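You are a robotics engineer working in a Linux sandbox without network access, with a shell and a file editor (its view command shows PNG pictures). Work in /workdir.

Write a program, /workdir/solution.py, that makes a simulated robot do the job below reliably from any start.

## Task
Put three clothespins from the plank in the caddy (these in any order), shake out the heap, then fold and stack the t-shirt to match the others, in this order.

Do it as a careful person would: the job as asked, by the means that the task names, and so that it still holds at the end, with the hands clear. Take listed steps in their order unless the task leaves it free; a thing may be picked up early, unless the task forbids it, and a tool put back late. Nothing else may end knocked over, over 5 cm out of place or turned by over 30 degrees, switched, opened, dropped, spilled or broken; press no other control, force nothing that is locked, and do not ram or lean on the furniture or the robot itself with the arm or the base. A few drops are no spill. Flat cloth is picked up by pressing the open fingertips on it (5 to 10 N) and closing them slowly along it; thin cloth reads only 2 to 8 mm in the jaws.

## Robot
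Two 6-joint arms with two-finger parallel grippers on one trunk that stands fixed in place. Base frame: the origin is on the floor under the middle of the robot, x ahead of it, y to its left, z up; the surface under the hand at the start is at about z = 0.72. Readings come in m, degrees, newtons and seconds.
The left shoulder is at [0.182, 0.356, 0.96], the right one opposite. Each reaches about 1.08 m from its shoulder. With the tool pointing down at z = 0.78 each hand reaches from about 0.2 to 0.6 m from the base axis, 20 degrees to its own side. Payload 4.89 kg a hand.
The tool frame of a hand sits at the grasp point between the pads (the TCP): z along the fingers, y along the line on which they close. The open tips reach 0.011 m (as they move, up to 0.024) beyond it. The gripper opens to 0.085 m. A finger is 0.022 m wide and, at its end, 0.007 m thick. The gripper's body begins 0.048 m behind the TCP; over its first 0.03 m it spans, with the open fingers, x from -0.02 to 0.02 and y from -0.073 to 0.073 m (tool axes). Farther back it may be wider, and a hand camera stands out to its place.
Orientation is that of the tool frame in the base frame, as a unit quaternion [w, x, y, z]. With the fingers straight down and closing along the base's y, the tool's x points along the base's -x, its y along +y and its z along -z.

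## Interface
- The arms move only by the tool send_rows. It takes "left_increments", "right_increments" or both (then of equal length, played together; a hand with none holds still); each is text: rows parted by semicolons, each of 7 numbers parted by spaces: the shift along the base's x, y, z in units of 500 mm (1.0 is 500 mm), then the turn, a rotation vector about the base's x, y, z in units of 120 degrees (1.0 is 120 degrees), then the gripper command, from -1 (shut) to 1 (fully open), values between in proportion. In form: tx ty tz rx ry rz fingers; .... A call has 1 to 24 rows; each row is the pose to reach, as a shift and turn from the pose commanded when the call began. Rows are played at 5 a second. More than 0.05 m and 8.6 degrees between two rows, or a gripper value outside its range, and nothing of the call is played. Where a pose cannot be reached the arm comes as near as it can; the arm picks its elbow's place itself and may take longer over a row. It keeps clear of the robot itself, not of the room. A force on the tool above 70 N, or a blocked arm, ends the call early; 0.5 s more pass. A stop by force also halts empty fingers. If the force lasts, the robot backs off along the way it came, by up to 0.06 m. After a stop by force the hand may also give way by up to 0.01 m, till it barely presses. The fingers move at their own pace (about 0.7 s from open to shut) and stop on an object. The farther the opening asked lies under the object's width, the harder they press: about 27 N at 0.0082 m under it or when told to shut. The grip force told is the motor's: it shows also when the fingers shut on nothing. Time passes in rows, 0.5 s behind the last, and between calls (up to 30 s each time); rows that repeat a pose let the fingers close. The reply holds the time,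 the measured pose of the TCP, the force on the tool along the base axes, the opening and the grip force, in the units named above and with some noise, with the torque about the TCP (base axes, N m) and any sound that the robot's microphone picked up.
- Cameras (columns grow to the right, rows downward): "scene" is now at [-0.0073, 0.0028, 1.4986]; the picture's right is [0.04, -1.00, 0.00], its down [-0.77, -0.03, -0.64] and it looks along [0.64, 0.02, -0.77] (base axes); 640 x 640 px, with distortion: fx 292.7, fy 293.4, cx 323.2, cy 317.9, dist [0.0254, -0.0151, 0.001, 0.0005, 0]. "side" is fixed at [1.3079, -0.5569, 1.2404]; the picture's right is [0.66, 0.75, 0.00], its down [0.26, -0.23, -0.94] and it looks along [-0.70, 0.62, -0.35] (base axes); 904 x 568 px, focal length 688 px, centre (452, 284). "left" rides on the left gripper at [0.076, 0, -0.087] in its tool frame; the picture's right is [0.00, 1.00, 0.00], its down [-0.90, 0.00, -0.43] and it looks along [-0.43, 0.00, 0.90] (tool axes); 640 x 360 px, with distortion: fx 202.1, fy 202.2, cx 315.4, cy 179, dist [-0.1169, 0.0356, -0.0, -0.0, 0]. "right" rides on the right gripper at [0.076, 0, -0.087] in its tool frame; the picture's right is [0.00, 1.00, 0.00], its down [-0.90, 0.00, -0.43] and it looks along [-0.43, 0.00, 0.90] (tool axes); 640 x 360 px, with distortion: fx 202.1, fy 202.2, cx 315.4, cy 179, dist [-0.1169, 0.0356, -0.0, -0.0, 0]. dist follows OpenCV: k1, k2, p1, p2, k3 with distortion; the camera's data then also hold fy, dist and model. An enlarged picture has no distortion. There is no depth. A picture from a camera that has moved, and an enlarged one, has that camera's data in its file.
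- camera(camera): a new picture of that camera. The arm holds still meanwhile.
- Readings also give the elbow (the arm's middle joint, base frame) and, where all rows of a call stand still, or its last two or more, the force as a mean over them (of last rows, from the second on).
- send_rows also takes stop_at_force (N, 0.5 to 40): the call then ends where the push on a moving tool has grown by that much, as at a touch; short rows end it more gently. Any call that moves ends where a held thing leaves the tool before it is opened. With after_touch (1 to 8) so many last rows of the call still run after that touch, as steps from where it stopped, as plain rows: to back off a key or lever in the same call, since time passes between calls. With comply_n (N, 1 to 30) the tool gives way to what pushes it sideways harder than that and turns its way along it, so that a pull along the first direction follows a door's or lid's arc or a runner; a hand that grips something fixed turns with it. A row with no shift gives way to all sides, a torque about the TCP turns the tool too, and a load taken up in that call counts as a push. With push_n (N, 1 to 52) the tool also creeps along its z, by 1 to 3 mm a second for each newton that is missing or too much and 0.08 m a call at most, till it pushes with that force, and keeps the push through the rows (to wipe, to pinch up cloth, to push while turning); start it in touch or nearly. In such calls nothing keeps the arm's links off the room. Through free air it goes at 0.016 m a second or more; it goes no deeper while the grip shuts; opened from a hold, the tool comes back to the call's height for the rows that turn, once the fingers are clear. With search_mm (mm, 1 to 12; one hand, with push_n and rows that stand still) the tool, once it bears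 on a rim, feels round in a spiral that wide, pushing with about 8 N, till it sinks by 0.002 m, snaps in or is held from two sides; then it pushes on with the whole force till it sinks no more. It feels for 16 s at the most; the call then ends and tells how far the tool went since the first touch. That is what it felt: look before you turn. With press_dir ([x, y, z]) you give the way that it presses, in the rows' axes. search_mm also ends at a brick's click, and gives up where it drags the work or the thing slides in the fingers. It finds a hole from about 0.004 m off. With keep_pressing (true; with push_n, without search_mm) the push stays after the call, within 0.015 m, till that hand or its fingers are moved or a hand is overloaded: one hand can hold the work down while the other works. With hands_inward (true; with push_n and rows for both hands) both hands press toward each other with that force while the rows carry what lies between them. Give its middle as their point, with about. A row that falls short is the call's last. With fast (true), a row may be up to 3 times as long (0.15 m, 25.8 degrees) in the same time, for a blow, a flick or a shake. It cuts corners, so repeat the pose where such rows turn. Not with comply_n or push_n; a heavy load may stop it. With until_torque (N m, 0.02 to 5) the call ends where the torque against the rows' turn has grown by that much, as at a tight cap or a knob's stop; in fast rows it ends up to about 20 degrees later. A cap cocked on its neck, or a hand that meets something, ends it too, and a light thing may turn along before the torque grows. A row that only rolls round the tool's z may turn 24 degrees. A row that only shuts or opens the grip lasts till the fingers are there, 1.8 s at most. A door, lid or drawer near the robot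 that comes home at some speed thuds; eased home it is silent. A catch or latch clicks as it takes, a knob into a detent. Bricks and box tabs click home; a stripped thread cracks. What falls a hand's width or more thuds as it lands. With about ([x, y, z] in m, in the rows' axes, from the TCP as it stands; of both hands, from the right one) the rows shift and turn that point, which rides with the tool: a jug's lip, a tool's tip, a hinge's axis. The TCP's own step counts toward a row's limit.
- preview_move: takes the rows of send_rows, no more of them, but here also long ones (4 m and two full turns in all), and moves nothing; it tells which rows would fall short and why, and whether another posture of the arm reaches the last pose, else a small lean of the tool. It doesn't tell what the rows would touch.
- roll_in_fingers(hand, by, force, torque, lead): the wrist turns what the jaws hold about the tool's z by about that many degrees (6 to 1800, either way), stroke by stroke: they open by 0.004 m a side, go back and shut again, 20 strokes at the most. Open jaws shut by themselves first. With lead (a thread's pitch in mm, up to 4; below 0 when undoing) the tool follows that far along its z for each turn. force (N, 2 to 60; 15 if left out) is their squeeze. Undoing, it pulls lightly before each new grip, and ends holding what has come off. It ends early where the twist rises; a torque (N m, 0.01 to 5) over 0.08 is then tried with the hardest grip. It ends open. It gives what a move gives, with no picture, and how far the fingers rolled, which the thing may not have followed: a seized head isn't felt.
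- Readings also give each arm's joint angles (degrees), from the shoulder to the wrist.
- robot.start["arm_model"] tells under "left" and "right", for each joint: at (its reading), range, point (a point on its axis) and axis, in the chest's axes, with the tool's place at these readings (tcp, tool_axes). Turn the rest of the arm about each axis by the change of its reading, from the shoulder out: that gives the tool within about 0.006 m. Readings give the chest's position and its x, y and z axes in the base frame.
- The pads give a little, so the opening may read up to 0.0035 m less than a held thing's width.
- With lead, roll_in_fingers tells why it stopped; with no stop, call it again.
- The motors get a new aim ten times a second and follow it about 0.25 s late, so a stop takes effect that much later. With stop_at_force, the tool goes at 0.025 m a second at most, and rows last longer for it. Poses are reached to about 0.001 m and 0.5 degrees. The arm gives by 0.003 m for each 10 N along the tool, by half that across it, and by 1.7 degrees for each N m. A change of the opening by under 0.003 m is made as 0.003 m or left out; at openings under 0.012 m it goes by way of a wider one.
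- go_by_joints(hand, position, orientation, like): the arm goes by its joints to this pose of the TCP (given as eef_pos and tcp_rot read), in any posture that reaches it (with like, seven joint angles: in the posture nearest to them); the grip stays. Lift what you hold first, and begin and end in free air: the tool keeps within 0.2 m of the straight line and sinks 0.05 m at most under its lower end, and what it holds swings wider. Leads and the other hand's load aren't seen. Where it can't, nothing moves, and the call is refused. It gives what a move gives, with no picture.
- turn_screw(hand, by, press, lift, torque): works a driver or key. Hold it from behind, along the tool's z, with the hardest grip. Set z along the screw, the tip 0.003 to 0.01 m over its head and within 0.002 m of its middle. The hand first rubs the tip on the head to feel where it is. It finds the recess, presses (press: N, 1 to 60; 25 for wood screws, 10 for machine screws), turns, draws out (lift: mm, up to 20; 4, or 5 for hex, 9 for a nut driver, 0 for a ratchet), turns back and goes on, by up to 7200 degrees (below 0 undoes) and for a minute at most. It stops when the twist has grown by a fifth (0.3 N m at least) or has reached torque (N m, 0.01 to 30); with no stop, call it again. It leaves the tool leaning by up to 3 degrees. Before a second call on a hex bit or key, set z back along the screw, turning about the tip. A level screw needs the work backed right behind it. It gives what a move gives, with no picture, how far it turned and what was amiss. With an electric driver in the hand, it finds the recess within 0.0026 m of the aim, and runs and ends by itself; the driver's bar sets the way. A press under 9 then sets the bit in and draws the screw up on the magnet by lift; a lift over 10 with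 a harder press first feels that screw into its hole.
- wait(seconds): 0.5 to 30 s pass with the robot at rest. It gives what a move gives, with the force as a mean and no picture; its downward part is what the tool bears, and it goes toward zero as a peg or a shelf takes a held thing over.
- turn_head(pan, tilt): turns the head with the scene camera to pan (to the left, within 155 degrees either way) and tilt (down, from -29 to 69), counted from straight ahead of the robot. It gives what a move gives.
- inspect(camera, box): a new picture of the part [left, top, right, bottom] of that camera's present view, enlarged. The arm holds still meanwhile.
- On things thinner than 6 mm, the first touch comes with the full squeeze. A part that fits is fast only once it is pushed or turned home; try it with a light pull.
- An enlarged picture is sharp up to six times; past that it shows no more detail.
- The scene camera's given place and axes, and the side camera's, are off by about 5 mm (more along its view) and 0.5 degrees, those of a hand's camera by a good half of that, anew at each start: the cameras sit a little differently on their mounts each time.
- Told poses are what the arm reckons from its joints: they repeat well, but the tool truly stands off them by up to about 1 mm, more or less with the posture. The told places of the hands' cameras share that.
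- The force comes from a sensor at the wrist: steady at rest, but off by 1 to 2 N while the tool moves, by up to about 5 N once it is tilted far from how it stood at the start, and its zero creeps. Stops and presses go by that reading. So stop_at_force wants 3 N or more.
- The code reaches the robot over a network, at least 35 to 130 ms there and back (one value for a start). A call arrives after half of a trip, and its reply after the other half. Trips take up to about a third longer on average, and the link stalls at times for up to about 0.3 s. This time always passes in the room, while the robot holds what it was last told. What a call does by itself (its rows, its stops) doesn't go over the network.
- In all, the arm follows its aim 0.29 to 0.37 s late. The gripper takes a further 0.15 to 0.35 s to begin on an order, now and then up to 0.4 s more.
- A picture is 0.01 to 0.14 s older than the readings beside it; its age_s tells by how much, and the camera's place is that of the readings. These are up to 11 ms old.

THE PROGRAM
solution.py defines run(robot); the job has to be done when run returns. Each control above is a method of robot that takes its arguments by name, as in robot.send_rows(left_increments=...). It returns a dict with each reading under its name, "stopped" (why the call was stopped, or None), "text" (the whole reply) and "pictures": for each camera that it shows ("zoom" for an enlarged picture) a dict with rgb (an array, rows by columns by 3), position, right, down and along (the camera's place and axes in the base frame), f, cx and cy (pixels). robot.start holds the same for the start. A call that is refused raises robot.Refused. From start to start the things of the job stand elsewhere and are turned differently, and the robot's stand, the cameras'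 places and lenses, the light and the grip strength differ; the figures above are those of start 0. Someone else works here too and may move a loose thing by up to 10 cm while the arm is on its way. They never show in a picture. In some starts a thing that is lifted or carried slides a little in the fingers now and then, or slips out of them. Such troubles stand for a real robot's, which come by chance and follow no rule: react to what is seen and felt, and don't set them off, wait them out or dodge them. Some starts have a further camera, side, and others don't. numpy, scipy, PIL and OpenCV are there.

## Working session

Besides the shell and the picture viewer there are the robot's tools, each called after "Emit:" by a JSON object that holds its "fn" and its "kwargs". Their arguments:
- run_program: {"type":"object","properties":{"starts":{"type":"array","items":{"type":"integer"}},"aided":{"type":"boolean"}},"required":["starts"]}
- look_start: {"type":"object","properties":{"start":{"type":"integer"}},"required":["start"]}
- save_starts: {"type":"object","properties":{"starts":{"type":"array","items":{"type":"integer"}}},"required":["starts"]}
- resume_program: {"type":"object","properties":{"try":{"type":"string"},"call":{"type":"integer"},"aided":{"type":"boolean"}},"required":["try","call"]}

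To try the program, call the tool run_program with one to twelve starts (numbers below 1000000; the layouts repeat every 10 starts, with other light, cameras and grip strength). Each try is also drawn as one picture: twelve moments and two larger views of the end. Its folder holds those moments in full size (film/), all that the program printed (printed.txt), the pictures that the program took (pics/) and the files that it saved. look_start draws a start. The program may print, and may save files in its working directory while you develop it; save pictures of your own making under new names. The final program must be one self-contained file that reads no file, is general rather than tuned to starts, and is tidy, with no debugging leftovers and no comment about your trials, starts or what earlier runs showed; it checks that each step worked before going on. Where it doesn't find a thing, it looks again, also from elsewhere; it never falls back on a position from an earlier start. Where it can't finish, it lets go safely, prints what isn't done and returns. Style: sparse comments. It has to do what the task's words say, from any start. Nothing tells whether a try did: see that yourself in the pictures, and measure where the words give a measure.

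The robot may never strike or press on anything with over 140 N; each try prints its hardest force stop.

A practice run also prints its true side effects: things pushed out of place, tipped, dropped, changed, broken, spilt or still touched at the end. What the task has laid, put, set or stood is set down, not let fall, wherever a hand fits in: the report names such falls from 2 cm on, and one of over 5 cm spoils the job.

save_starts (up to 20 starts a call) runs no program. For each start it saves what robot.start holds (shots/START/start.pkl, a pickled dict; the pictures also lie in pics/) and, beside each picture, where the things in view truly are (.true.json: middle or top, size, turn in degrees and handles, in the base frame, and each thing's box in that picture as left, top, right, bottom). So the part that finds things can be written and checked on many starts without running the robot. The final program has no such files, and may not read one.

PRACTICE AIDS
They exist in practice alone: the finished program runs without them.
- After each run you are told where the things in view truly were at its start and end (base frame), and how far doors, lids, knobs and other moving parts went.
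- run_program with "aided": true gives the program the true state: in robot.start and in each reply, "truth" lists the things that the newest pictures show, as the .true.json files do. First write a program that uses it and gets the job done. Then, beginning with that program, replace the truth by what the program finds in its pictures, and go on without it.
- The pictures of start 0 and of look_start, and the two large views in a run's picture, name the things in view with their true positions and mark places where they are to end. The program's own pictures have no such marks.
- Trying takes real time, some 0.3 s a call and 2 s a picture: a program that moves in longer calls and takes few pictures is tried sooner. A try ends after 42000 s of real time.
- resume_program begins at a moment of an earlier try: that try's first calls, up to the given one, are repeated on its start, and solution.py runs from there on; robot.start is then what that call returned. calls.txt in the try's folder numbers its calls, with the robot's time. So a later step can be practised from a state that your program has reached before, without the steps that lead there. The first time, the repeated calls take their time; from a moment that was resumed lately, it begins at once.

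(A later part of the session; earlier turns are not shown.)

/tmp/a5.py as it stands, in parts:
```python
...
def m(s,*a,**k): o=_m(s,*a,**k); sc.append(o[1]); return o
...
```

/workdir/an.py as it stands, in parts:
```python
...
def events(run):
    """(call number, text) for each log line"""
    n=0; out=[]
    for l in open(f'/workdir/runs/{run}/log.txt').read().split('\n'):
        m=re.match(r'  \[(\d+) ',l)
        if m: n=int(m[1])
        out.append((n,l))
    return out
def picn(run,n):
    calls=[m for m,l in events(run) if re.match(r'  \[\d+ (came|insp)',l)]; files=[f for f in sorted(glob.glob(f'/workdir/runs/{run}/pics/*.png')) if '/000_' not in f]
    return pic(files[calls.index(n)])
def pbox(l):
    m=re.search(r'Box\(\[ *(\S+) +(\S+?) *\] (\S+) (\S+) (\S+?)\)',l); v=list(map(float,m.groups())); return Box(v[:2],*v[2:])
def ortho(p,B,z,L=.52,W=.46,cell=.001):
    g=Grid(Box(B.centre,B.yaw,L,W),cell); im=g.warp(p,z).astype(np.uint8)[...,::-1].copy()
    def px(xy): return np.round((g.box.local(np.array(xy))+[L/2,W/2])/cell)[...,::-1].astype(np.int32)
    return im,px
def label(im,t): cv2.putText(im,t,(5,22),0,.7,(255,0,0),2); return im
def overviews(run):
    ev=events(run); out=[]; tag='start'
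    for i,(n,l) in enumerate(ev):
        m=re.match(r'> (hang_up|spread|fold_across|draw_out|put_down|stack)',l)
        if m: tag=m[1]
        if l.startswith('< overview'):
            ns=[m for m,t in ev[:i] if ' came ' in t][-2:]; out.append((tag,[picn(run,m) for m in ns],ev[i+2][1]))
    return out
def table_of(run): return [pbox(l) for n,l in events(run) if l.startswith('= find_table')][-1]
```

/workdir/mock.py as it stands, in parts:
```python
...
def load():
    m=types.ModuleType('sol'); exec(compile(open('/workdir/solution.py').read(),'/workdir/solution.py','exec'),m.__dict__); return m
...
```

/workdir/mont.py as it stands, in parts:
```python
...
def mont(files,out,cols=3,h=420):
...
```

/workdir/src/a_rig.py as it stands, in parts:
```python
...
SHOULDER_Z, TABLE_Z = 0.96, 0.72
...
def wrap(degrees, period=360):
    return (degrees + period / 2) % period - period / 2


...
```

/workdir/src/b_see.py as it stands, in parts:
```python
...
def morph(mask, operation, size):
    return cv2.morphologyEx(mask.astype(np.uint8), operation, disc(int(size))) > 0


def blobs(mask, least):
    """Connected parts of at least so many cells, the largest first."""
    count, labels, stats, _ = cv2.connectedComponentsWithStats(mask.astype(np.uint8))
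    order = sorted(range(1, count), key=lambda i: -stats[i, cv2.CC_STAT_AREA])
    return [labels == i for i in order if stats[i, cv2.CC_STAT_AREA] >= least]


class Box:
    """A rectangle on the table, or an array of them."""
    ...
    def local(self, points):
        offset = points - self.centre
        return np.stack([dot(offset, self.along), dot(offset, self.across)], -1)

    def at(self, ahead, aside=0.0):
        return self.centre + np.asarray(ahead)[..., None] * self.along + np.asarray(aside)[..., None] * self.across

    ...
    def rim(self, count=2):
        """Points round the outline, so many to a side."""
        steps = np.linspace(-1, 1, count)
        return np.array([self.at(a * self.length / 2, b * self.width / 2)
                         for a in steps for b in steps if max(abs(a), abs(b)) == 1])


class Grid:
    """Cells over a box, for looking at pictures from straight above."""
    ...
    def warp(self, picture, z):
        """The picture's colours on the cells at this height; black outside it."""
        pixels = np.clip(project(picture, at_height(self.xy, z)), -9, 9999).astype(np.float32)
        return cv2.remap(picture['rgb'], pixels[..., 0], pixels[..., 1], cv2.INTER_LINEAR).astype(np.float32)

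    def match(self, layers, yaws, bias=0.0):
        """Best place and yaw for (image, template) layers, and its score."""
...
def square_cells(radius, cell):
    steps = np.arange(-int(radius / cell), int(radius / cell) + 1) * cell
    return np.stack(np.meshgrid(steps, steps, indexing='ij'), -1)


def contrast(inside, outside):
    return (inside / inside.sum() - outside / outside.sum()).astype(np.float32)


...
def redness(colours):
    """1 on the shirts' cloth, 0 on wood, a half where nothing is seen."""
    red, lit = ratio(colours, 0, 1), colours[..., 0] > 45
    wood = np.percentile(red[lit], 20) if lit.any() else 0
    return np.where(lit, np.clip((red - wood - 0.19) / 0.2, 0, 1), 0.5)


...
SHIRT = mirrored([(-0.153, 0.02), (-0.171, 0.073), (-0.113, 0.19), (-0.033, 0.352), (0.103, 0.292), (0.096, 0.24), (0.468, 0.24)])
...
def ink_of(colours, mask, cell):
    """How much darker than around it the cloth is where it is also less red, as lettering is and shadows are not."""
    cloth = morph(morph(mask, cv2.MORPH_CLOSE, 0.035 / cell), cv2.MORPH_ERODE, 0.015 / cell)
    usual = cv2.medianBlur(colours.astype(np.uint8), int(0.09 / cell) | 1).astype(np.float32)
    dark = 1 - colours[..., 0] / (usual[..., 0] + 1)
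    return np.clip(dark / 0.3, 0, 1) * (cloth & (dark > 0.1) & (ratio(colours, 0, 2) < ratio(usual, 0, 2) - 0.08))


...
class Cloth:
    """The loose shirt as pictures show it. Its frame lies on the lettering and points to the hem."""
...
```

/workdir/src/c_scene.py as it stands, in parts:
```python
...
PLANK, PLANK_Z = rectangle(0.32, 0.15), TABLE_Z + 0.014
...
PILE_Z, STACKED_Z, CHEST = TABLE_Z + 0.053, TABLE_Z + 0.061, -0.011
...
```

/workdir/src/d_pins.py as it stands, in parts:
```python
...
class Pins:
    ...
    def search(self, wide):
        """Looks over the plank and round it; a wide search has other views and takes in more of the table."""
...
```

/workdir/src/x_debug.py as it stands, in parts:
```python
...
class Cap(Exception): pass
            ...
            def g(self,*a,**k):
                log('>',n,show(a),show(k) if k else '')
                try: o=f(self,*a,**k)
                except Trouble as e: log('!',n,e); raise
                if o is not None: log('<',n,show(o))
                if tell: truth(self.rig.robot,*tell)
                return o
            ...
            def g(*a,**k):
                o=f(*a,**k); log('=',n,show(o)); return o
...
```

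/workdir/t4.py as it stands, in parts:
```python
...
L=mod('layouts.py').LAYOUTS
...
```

View /workdir/v/m.jpg

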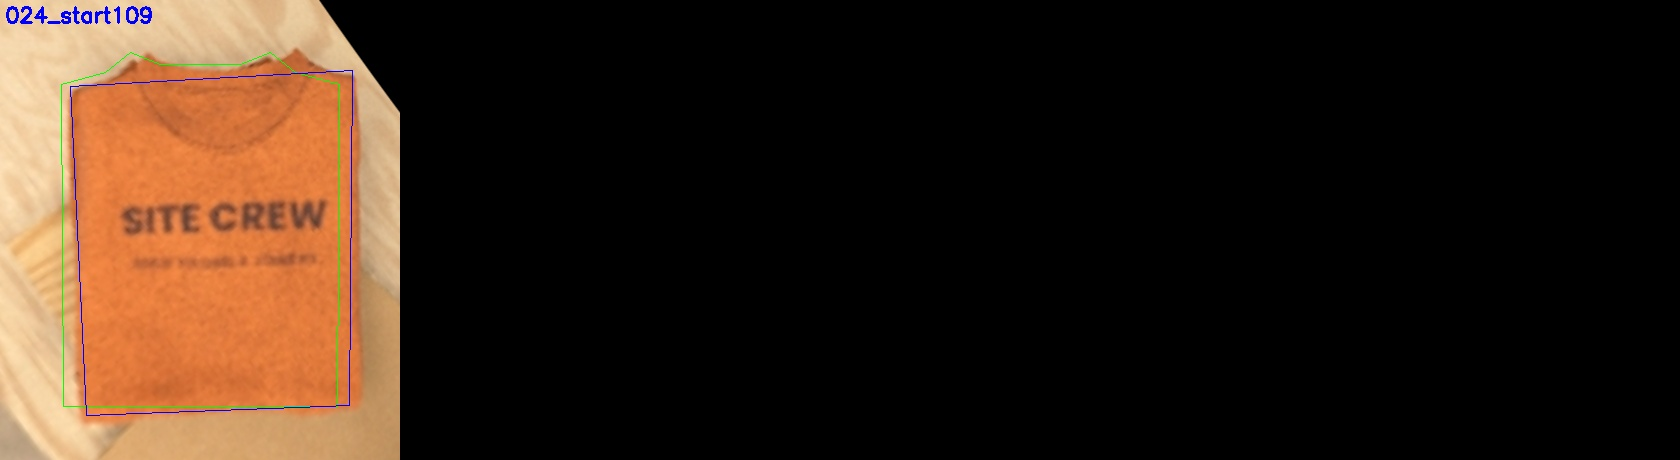

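```bash
cd /workdir && python - <<'E'
import pickle
p,c,yaw,truth=pickle.load(open('runs/024_start109/end.pkl','rb'))
for t in truth: print(t)
E
cat > /tmp/o1.py <<'E'
exec(open('/workdir/an.py').read())
ims=[]
for spec in sys.argv[2:]:
    k,a,b=spec.split(':'); run='%s_start%s'%(sys.argv[1],k); T=table_of(run); g=Grid(T,.003,.01)
    ev=events(run); O=[(i,n) for i,(n,l) in enumerate(ev) if l.startswith('< overview')]
    for j,(tag,ps,line) in list(enumerate(overviews(run)))[int(a):int(b)]:
        c=Cloth(g,ps,TABLE_Z+.006,(g.xy[...,1]*0==0)); m=re.search(r'Cloth\(\[ *(\S+) +(\S+?) *\]',ev[O[j][0]][1]); B=Box((float(m[1]),float(m[2])),180.)
        best=max(ps,key=lambda p:(ortho(p,B,TABLE_Z+.006,.8,.8,.004)[0].sum(-1)>0).sum())
        im,px=ortho(best,B,TABLE_Z+.006,.95,.95,.0025)
        F=pbox(line); cv2.polylines(im,[px(F.at(*SHIRT.T))],True,(0,255,0),1)
        ims.append(label(im,'%s.%d %s %s'%(k,j,tag[:6],line.rstrip(') ').split()[-1])))
mont(ims,'v/m.jpg',6,320)
E
python /tmp/o1.py 023 102:1:8 107:5:10 104:5:11 106:1:3 100:5:9
```

```text
{'name': 'clothespin', 'centre': [0.466, 0.633, 0.732], 'size': [0.08, 0.018, 0.016], 'yaw': 18.0, 'tilt': 0, 'foot_top_z': [0.724, 0.74]}
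{'name': 'peg tub', 'top': [0.476, 0.604, 0.724], 'size': [0.124, 0.134], 'yaw': -72.0}
{'name': 'clothespin', 'centre': [0.476, 0.571, 0.732], 'size': [0.08, 0.018, 0.016], 'yaw': 18.0, 'tilt': 0, 'foot_top_z': [0.724, 0.74]}
{'name': 'clothespin', 'centre': [0.476, 0.604, 0.732], 'size': [0.08, 0.018, 0.016], 'yaw': 18.0, 'tilt': 0, 'foot_top_z': [0.724, 0.74]}
{'name': 'orange t-shirt', 'centre': [0.729, 0.387, 0.784], 'corners': [[0.73, 0.169, 0.785], [0.933, 0.428, 0.811], [0.728, 0.593, 0.797], [0.507, 0.342, 0.78]], 'top_z': 0.825, 'own_corners': [[0.663, 0.288, 0.775], [0.608, 0.304, 0.781], [0.721, 0.327, 0.783], [0.67, 0.394, 0.774]], 'lies_open': 0.3, 'neck': [0.605, 0.247, 0.775]}
{'name': 'folded orange t-shirt', 'centre': [0.729, 0.354, 0.763], 'size': [0.286, 0.372, 0.02], 'yaw': 140.0, 'tilt': 0, 'foot_top_z': [0.754, 0.773]}
{'name': 'folded orange t-shirt', 'centre': [0.724, 0.359, 0.743], 'size': [0.286, 0.372, 0.02], 'yaw': 137.0, 'tilt': 0, 'foot_top_z': [0.73, 0.756]}
```

View /workdir/v/m.jpg

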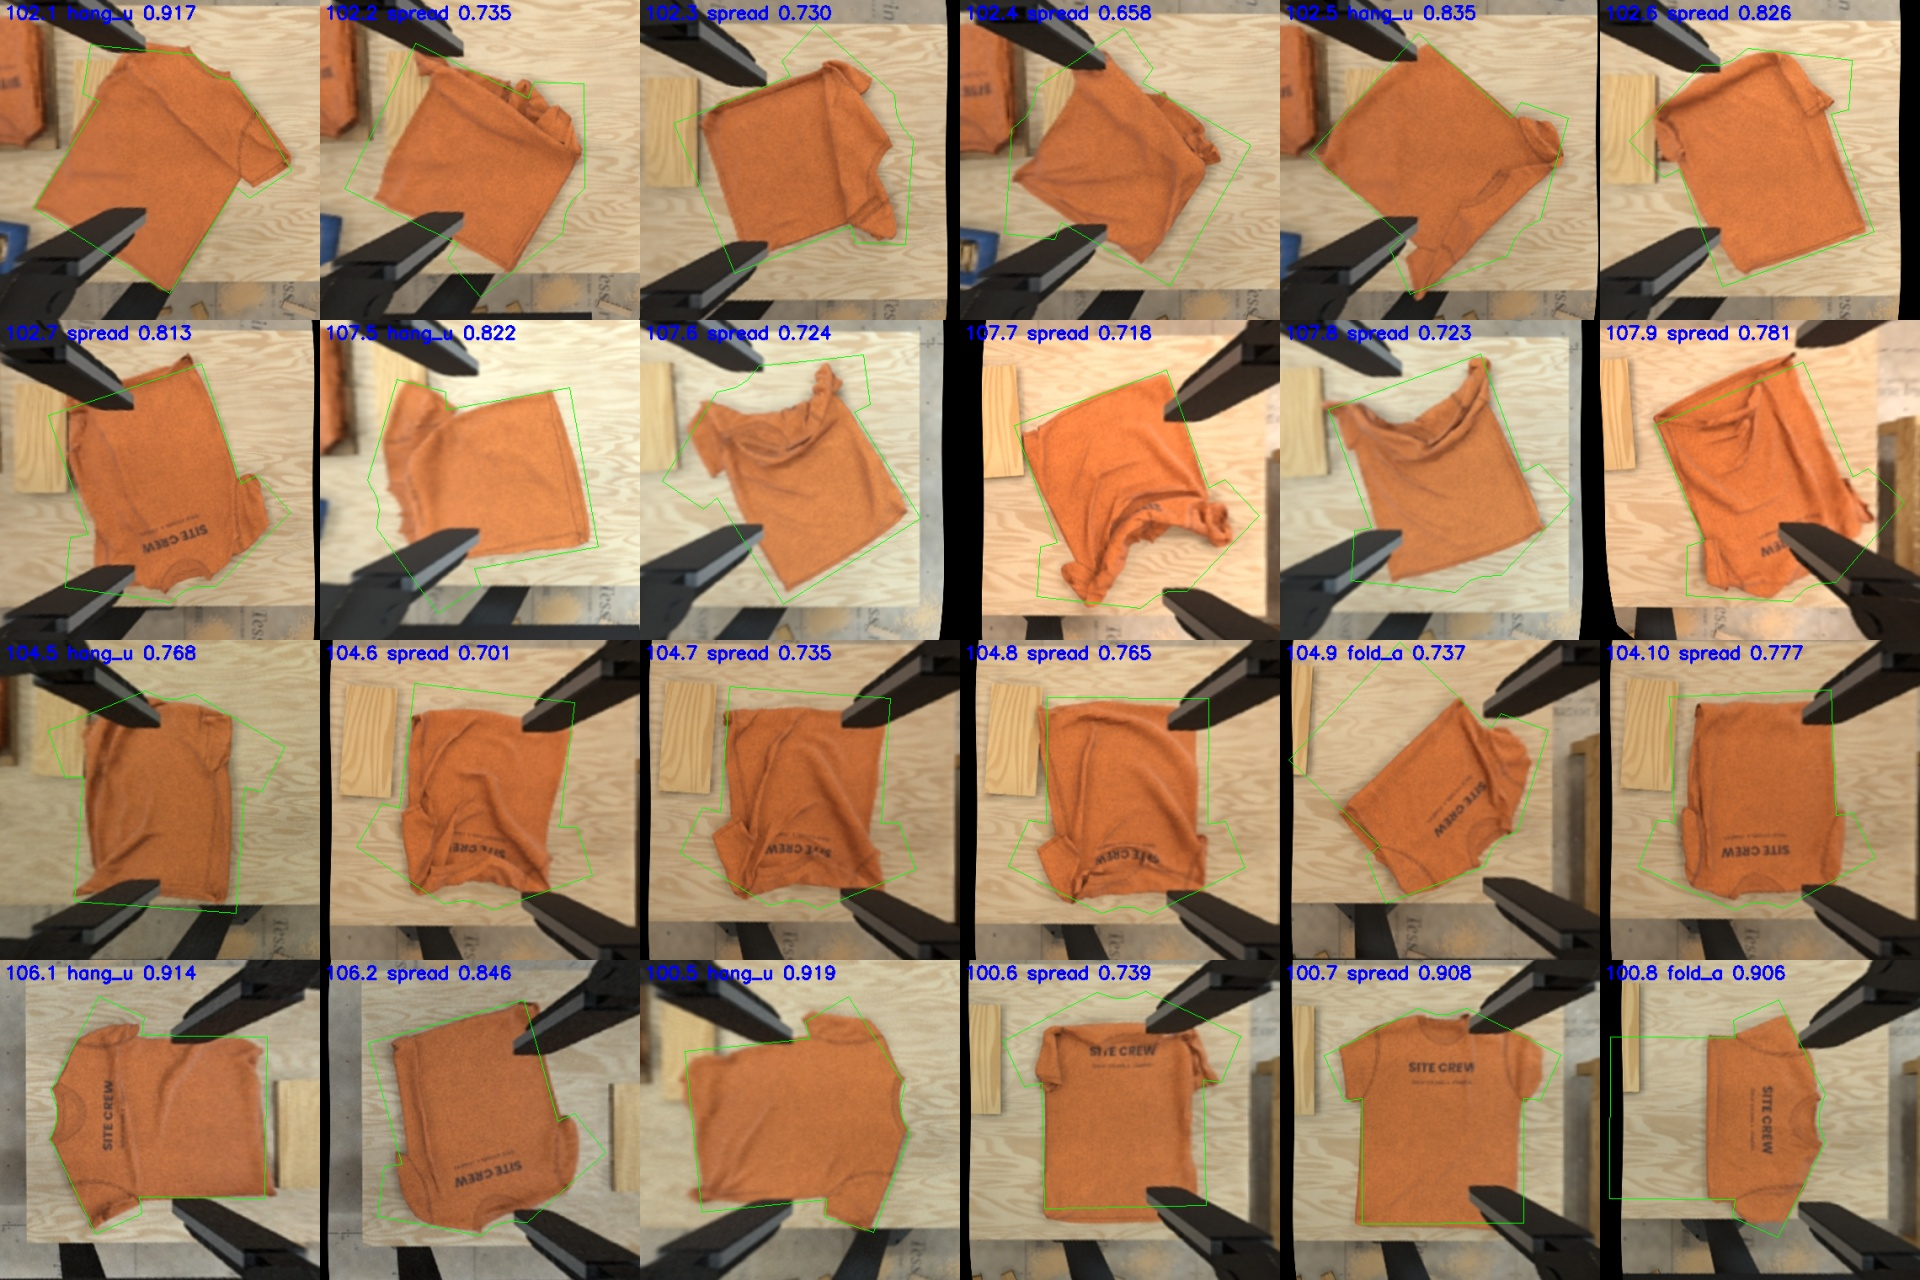

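```bash
cd /workdir && cat > /tmp/o2.py <<'E'
exec(open('/workdir/an.py').read())
ims=[]
for run in sorted(glob.glob('runs/023_*'))+sorted(glob.glob('runs/016_*')):
    run=run[5:]; ev=events(run); T=table_of(run); g=Grid(T,.003,.01); r=0
    for i,(n,l) in enumerate(ev):
        if l.startswith('< open_diagonal'):
            r+=1
            j=[j for j in range(i) if ev[j][1].startswith('> open_diagonal')][-1]
            cams=[m for m,t in ev[j:i] if ' came ' in t]; nxt=[t for m,t in ev[i:] if t.startswith('< overview') or t.startswith('> put_down')]
            res='?' if not nxt or 'put_down' in nxt[0] else 'up' if 'chest Box' in nxt[0] else 'DOWN'
            p=picn(run,cams[-1]); m=[re.search(r'Cloth\(\[ *(\S+) +(\S+?) *\]',t) for m,t in ev[j:i] if t.startswith('< see')][-1]; B=Box((float(m[1]),float(m[2])),180.)
            G=Grid(Box(B.centre,180.,.75,.75),.003); col=cv2.GaussianBlur(G.warp(p,TABLE_Z+.006),(0,0),.8); seen=morph(redness(col)>.5,cv2.MORPH_OPEN,3); seen=morph(blobs(seen,10)[0],cv2.MORPH_CLOSE,3)
            ink=ink_of(col,seen,.003); sc=G.match([(ink,contrast((np.abs(square_cells(.12,.003))<[.014,.1025]).all(-1),(np.abs(square_cells(.12,.003))<[.042,.1025]).all(-1)&~(np.abs(square_cells(.12,.003))<[.014,.1025]).all(-1)))],np.arange(0,180,4))[1]
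            T2=[pbox(t).length for m,t in ev[i:] if t.startswith('< tauten')]
            print(run,r,l.split()[-1],res,'ink %.0f'%ink.sum(),'score %.2f'%sc,'T2',T2[:1])
            im,px=ortho(p,B,TABLE_Z+.006,.75,.75,.0025); ims.append(label(im,'%s.%d %s %s'%(run[9:],r,l.split()[-1][0],res)))
mont(ims,'v/m.jpg',8,240)
E
python /tmp/o2.py
```

```text
023_start100 1 True up ink 347 score 0.52 T2 [0.535]
023_start100 2 False DOWN ink 216 score 0.31 T2 [0.524]
023_start101 1 False up ink 3 score 0.00 T2 [0.561]
023_start101 2 True up ink 431 score 0.51 T2 [0.49]
023_start101 3 False ? ink 5 score 0.01 T2 [0.381]
023_start102 1 False DOWN ink 196 score 0.30 T2 [0.549]
023_start102 2 False DOWN ink 1 score 0.00 T2 [0.554]
023_start103 1 False up ink 0 score 0.00 T2 [0.511]
023_start103 2 False up ink 32 score 0.03 T2 [0.515]
023_start104 1 False up ink 0 score 0.00 T2 [0.565]
023_start104 2 False DOWN ink 15 score 0.02 T2 [0.394]
023_start105 1 False up ink 4 score 0.01 T2 [0.523]
023_start105 2 False up ink 2 score 0.00 T2 [0.471]
023_start105 3 False DOWN ink 105 score 0.15 T2 [0.501]
023_start106 1 False up ink 25 score 0.04 T2 [0.524]
023_start107 1 True up ink 336 score 0.49 T2 [0.486]
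023_start107 2 False DOWN ink 82 score 0.08 T2 [0.524]
023_start108 1 True up ink 339 score 0.45 T2 [0.526]
023_start108 2 False up ink 1 score 0.00 T2 [0.356]
023_start108 3 True ? ink 318 score 0.43 T2 [0.519]
023_start109 1 True up ink 428 score 0.55 T2 [0.53]
023_start109 2 False up ink 5 score 0.01 T2 [0.446]
023_start109 3 False ? ink 9 score 0.01 T2 [0.395]
016_start0 1 False up ink 0 score 0.00 T2 [0.491]
016_start1 1 False up ink 0 score 0.00 T2 [0.548]
016_start13 1 False DOWN ink 0 score 0.00 T2 [0.355]
016_start13 2 True up ink 484 score 0.66 T2 [0.518]
016_start16 1 False up ink 8 score 0.01 T2 [0.514]
016_start2 1 False ? ink 4 score 0.00 T2 [0.603]
016_start3 1 False up ink 29 score 0.05 T2 [0.549]
016_start4 1 True up ink 428 score 0.66 T2 [0.487]
016_start5 1 True up ink 473 score 0.59 T2 [0.493]
016_start6 1 False up ink 12 score 0.01 T2 [0.467]
016_start7 1 True up ink 392 score 0.57 T2 [0.516]
016_start8 1 True up ink 423 score 0.59 T2 [0.537]
016_start9 1 True up ink 377 score 0.51 T2 [0.512]
```

View /workdir/v/m.jpg

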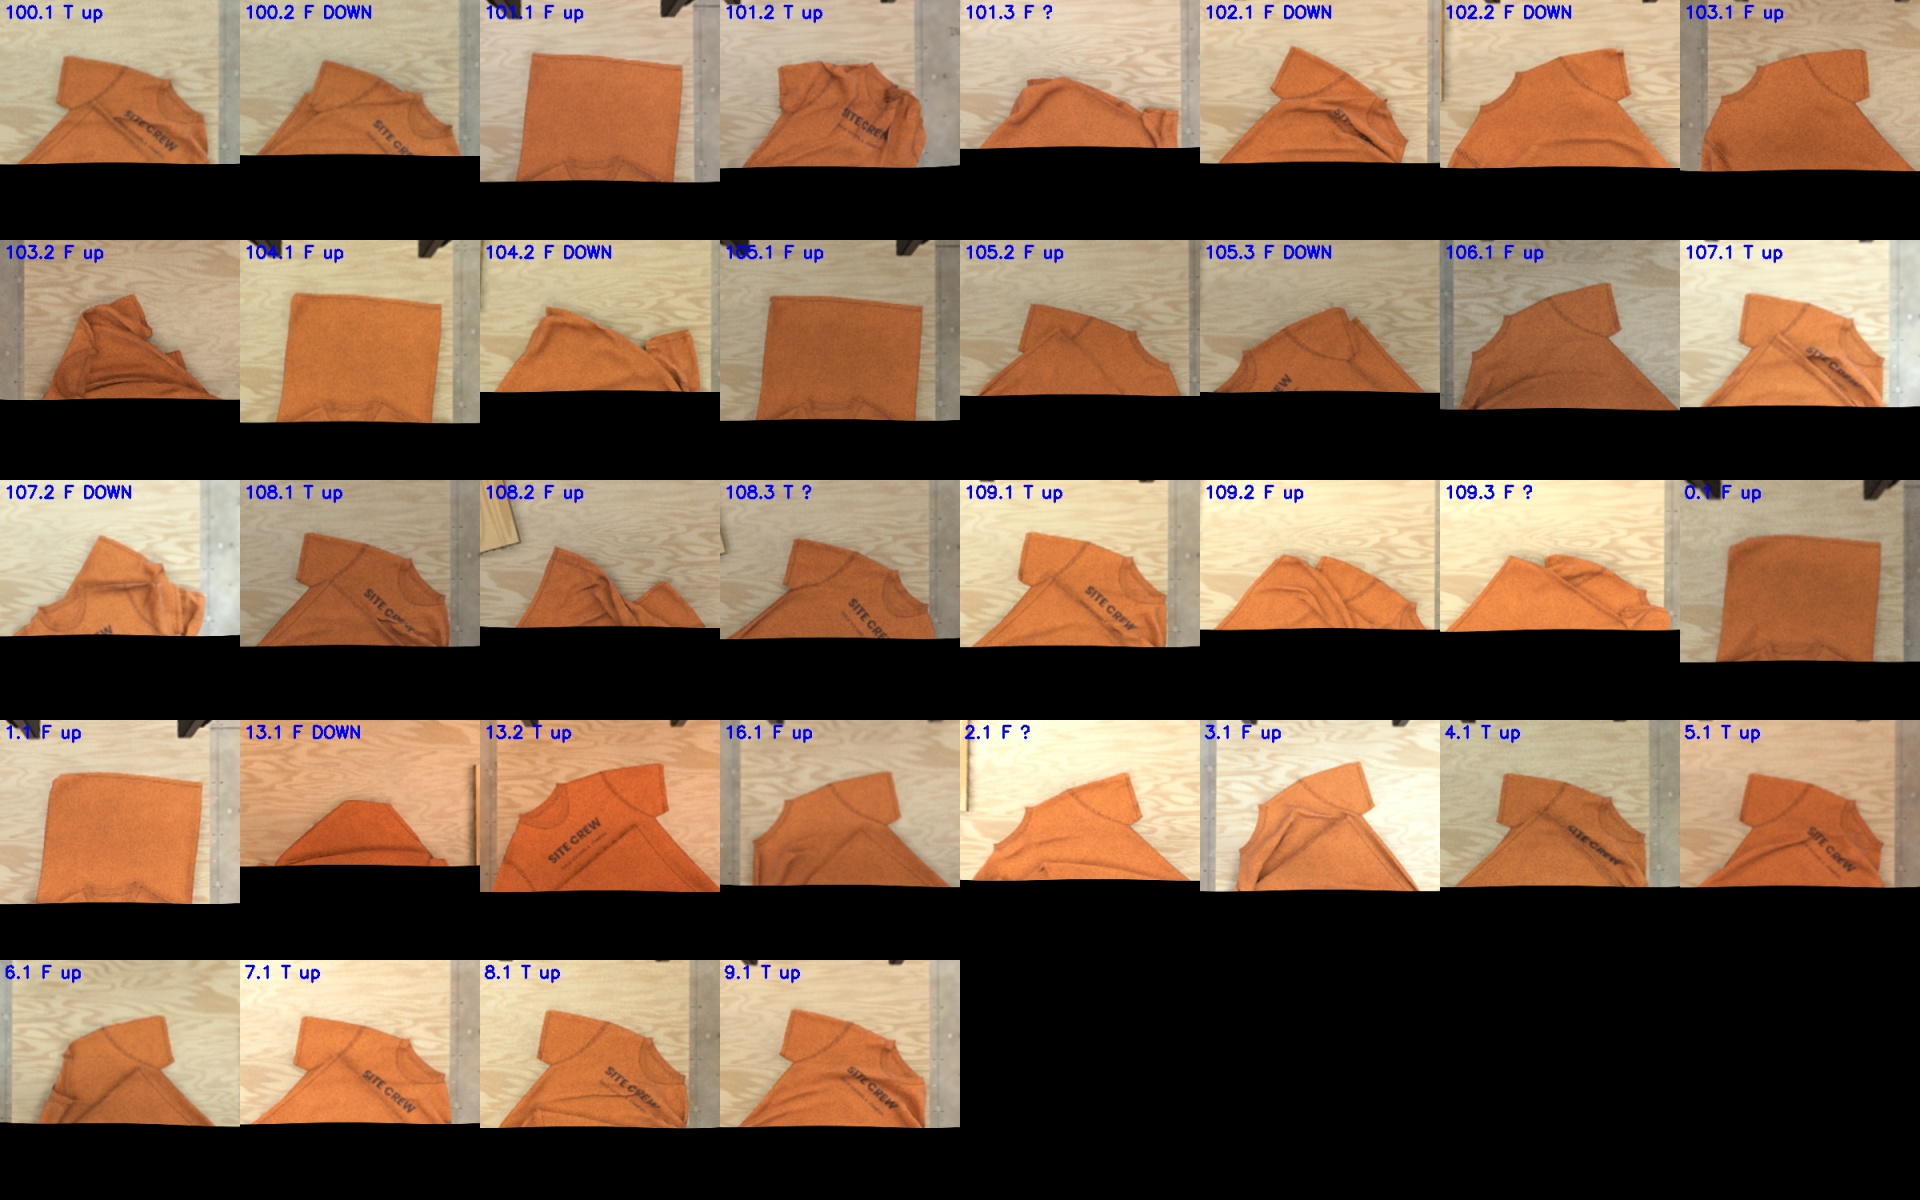

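```bash
cd /workdir && cat > /tmp/w1.py <<'E'
exec(open('/workdir/an.py').read())
import pickle
items=[]
for run in sorted(glob.glob('runs/023_*'))+sorted(glob.glob('runs/016_*')):
    run=run[5:]; ev=events(run)
    for i in [j for j,(n,l) in enumerate(ev) if l.startswith('< stack True')]:
        B=[pbox(l) for n,l in ev[:i] if l.startswith('< see_pile')][-1]; na=[n for n,l in ev[i:] if ' came ' in l][0]
        items.append((run[9:],picn(run,na),B))
p,c,yaw,truth=pickle.load(open('runs/024_start109/end.pkl','rb')); items.append(('r24',p,Box(c,yaw,.354,.278)))
pickle.dump([(k,p,B.centre,B.yaw) for k,p,B in items],open('/tmp/stacks.pkl','wb'))
E
python /tmp/w1.py; cat > /tmp/w2.py <<'E'
exec(open('/workdir/an.py').read())
import pickle
ims=[]
for k,p,c,yaw in pickle.load(open('/tmp/stacks.pkl','rb')):
    B=Box(c,yaw,.354,.278); g=Grid(B,.002,.03); Z=.793
    col=cv2.GaussianBlur(g.warp(p,Z),(0,0),1.2); cl=Cloth(Grid(B,.003,.1),[p],Z)
    ch=cl.chest or Box(B.at(CHEST),B.yaw); F=Box(ch.centre,B.yaw+wrap(ch.yaw-B.yaw,180)); L=F.local(g.xy)
    usual=cv2.medianBlur(col.astype(np.uint8),25).astype(np.float32); dark=1-col[...,0]/(usual[...,0]+1)
    plain=(np.abs(L[...,1])<.122)&(L[...,0]>-.11)&(L[...,0]<.16)&(np.hypot(L[...,0]+.165,L[...,1]*1.1)>.112)&~((np.abs(L[...,0])<.022)&(np.abs(L[...,1])<.112))&~((np.abs(L[...,0]-.052)<.014)&(np.abs(L[...,1])<.105))
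    print(k,cl.chest is not None,[int(((dark>t)&plain).sum()) for t in(.06,.09,.12,.16)])
    im=col.astype(np.uint8)[...,::-1].copy(); im[~plain]=im[~plain]*.75; im[(dark>.09)&plain]=(255,0,0); ims.append(label(im,k))
mont(ims,'v/m.jpg',8,290)
E
python /tmp/w2.py
```

```text
100 True [32, 6, 0, 0]
101 False [643, 313, 219, 163]
101 True [74, 10, 1, 0]
102 True [301, 50, 0, 0]
103 True [21, 0, 0, 0]
103 True [8, 0, 0, 0]
104 True [210, 9, 0, 0]
105 True [59, 26, 14, 3]
106 True [86, 5, 0, 0]
107 True [242, 65, 22, 8]
107 True [232, 86, 51, 29]
108 True [14, 0, 0, 0]
109 True [303, 152, 80, 29]
109 True [495, 170, 27, 1]
13 True [35, 0, 0, 0]
16 True [2, 0, 0, 0]
3 True [0, 0, 0, 0]
4 True [0, 0, 0, 0]
5 True [30, 1, 0, 0]
6 True [2, 0, 0, 0]
7 True [0, 0, 0, 0]
9 True [9, 1, 0, 0]
r24 True [0, 0, 0, 0]
```

View /workdir/v/m.jpg

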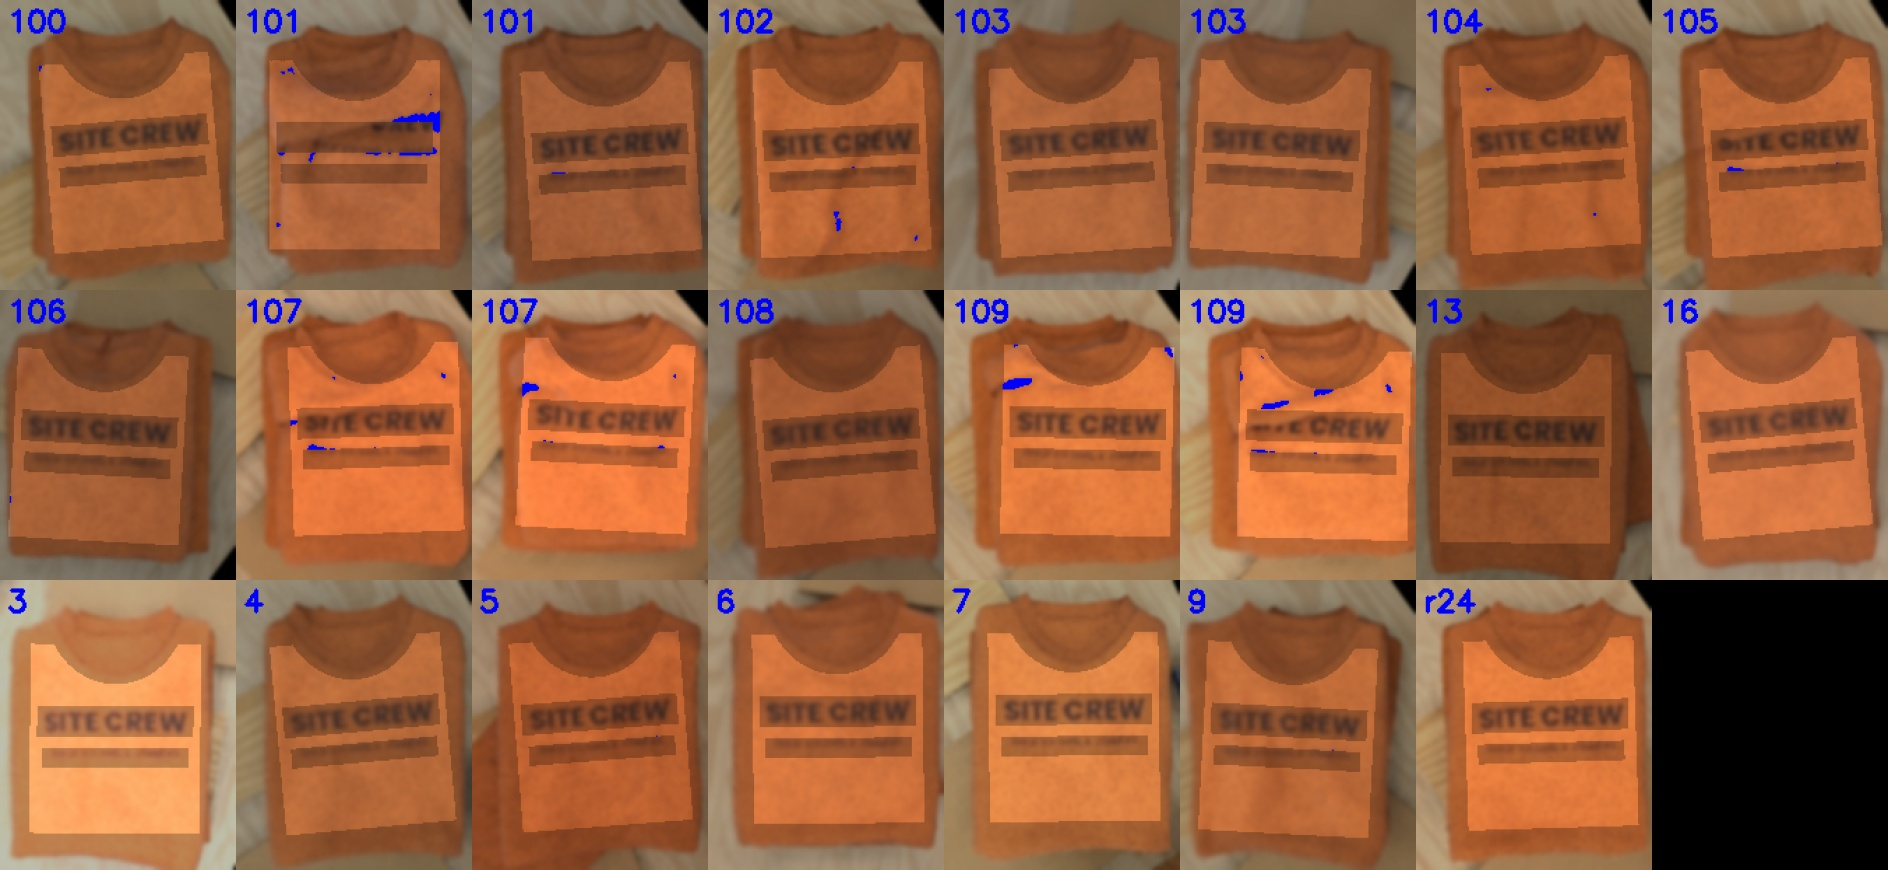

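```bash
cd /workdir && grep -n "see_pile Box\|^> stroke\|^< stroke\|draw_out\|push_home\|take_off\|STOP\|find_plank\|work_place\|see_caddy Box" runs/023_start108/log.txt | cut -c1-230 | tail -62; cat > /tmp/p1.py <<'E'
exec(open('/workdir/an.py').read())
run='%s_start%s'%tuple(sys.argv[1:3]); ev=events(run); ims=[]
home=[pbox(l) for n,l in ev if l.startswith('< see_pile')][0]; plank=[pbox(l) for n,l in ev if l.startswith('= find_plank')][1]; board=Box(home.at(-.008),home.yaw,.37,.3)
V=Box((home.centre+plank.centre)/2,180.)
for n,l in ev:
    if ' came ' in l: last=n
    if l.startswith('< see_pile'):
        im,px=ortho(picn(run,last),V,PLANK_Z,.7,.8,.002)
        for b,c in ((board,(255,0,0)),(plank,(0,255,255)),(pbox(l),(0,255,0))): cv2.polylines(im,[px(b.rim()[[0,1,3,2]])],True,c,1)
        ims.append(label(im,str(last)))
mont(ims,'v/m.jpg',6,280)
E
python /tmp/p1.py 023 108
```

```text
79:< see_caddy Box([0.457 0.71 ] 75.0 0.135 0.135)
87:< see_caddy Box([0.456 0.71 ] 75.0 0.135 0.135)
97:  [53 send w4 t84.9+1.9] rows 3 l [1.016 0.381 0.757] F[-0.1  0.   0.9] g0.0399/0 STOP stopped in row 3 (left hand): the force on the tool changed by as much as was asked; the commanded pose now lies on the row's line, as far a
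101:  [56 send w4 t89.3+1.9] rows 4 l [1.012 0.38  0.761] F[ 0.8 -0.6  2.2] g0.0000/29 STOP stopped in row 4 (left hand): the force on the tool changed by as much as was asked; the commanded pose now lies on the row's line, as far
117:< see_caddy Box([0.45  0.712] 75.0 0.135 0.135)
119:  [66 send w11 t108.0+2.8] rows 7 l [0.453 0.722 0.77 ] F[ 0.   1.9 -1.2] g0.0160/35 STOP stopped in row 7 (left hand): the force on the tool changed by as much as was asked; the commanded pose now lies on the row's line, as f
125:< see_caddy Box([0.449 0.712] 75.0 0.135 0.135)
242:> draw_out () 
246:< see_pile Box([0.913 0.711] 0.0 0.354 0.278)
247:> stroke ((-0.080, 0.070), 240.000, 0.000, 1.000, 0.175) 
249:  [129 send w8 t224.2+1.9] rows 7 l [0.833 0.781 0.795] F[0.4 0.5 0.8] g0.0000/28 STOP stopped in row 5 (left hand): the force on the tool changed by as much as was asked; the commanded pose now lies on the row's line, as far 
251:< stroke True
255:< see_pile Box([0.848 0.604] 10.5 0.354 0.278)
256:> stroke ((0.100, 0.070), 180.000, 0.000, 1.000, 0.075) 
258:  [134 send w11 t235.1+1.9] rows 7 l [0.933 0.691 0.796] F[-0.2  0.1  0.1] g0.0000/29 STOP stopped in row 5 (left hand): the force on the tool changed by as much as was asked; the commanded pose now lies on the row's line, as 
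260:< stroke True
264:< see_pile Box([0.786 0.585] 15.4 0.354 0.278)
265:> stroke ((0.000, 0.145), -90.000, -22.000, 0.000, 0.125) 
272:< stroke True
276:< see_pile Box([0.782 0.451] 18.0 0.354 0.278)
277:> stroke ((0.120, -0.145), 90.000, -22.000, 0.000, 0.069) 
282:  [146 send w16 t266.7+3.6] rows 6 l [0.949 0.373 0.752] F[ 0.6  0.6 -0.1] g0.0853/0 STOP stopped in row 5 (left hand): the force on the tool changed by as much as was asked; the commanded pose now lies on the row's line, as f
284:< stroke False
288:< see_pile Box([0.774 0.465] 24.0 0.354 0.278)
289:> stroke ((0.182, 0.043), 180.000, -22.000, 0.000, 0.102) 
296:< stroke True
300:< see_pile Box([0.69  0.428] 36.1 0.354 0.278)
301:> stroke ((-0.090, 0.145), -90.000, -22.000, 0.000, 0.071) 
308:< stroke True
312:< see_pile Box([0.726 0.403] 53.9 0.354 0.278)
360:> push_home () 
364:< see_pile Box([0.718 0.416] 56.2 0.354 0.278)
365:> stroke ((-0.183, 0.060), -8.000, 0.000, 0.000, 0.175) 
372:< stroke True
376:< see_pile Box([0.877 0.471] 30.2 0.354 0.278)
377:> stroke ((-0.090, -0.145), 90.000, 0.000, 0.000, 0.175) 
384:< stroke True
388:< see_pile Box([0.868 0.595] -0.8 0.354 0.278)
389:> stroke ((-0.045, -0.145), 90.000, -22.000, 0.000, 0.105) 
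394:  [203 send w124 t391.4+3.7] rows 9 l [0.835 0.469 0.753] F[-0.2  1.1  0. ] g0.0853/0 STOP stopped in row 5 (left hand): the force on the tool changed by as much as was asked; the commanded pose now lies on the row's line, as 
396:< stroke False
400:< see_pile Box([0.871 0.639] 3.0 0.354 0.278)
401:> stroke ((-0.090, -0.145), 90.000, -22.000, 0.000, 0.083) 
406:  [209 send w117 t405.3+3.7] rows 7 l [0.8   0.508 0.752] F[0.5 0.6 0.5] g0.0853/0 STOP stopped in row 5 (left hand): the force on the tool changed by as much as was asked; the commanded pose now lies on the row's line, as far
408:< stroke False
412:< see_pile Box([0.881 0.675] -0.0 0.354 0.278)
413:> stroke ((-0.188, 0.000), 0.000, -22.000, 0.000, 0.040) 
420:< stroke True
424:< see_pile Box([0.915 0.667] 1.9 0.354 0.278)
425:> stroke ((0.000, -0.145), 90.000, 0.000, 0.000, 0.025) 
430:  [221 send w53 t432.3+2.4] rows 3 l [0.92  0.509 0.751] F[-0.3  0.6  0. ] g0.0848/0 STOP stopped in row 3 (left hand): the force on the tool changed by as much as was asked; the commanded pose now lies on the row's line, as f
432:< stroke False
436:< see_pile Box([0.917 0.677] 0.4 0.354 0.278)
437:> stroke ((0.060, -0.145), 90.000, 22.000, 0.000, 0.033) 
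442:  [227 send w42 t444.4+2.4] rows 4 l [0.976 0.518 0.755] F[0.1 0.7 0.6] g0.0848/0 STOP stopped in row 3 (left hand): the force on the tool changed by as much as was asked; the commanded pose now lies on the row's line, as far 
444:< stroke False
448:< see_pile Box([0.916 0.682] 0.4 0.354 0.278)
449:> stroke ((0.120, -0.145), 90.000, 0.000, 0.000, 0.016) 
456:< stroke True
460:< see_pile Box([0.914 0.693] 3.1 0.354 0.278)
468:> take_off () 
496:  [254 send w126 t494.8+1.9] rows 21 r [ 0.738 -0.005  1.004] F[-0.1  0.5  0. ] g0.0000/29 STOP stopped in row 6 (right hand): the held thing left the tool; the commanded pose is now the measured one
```

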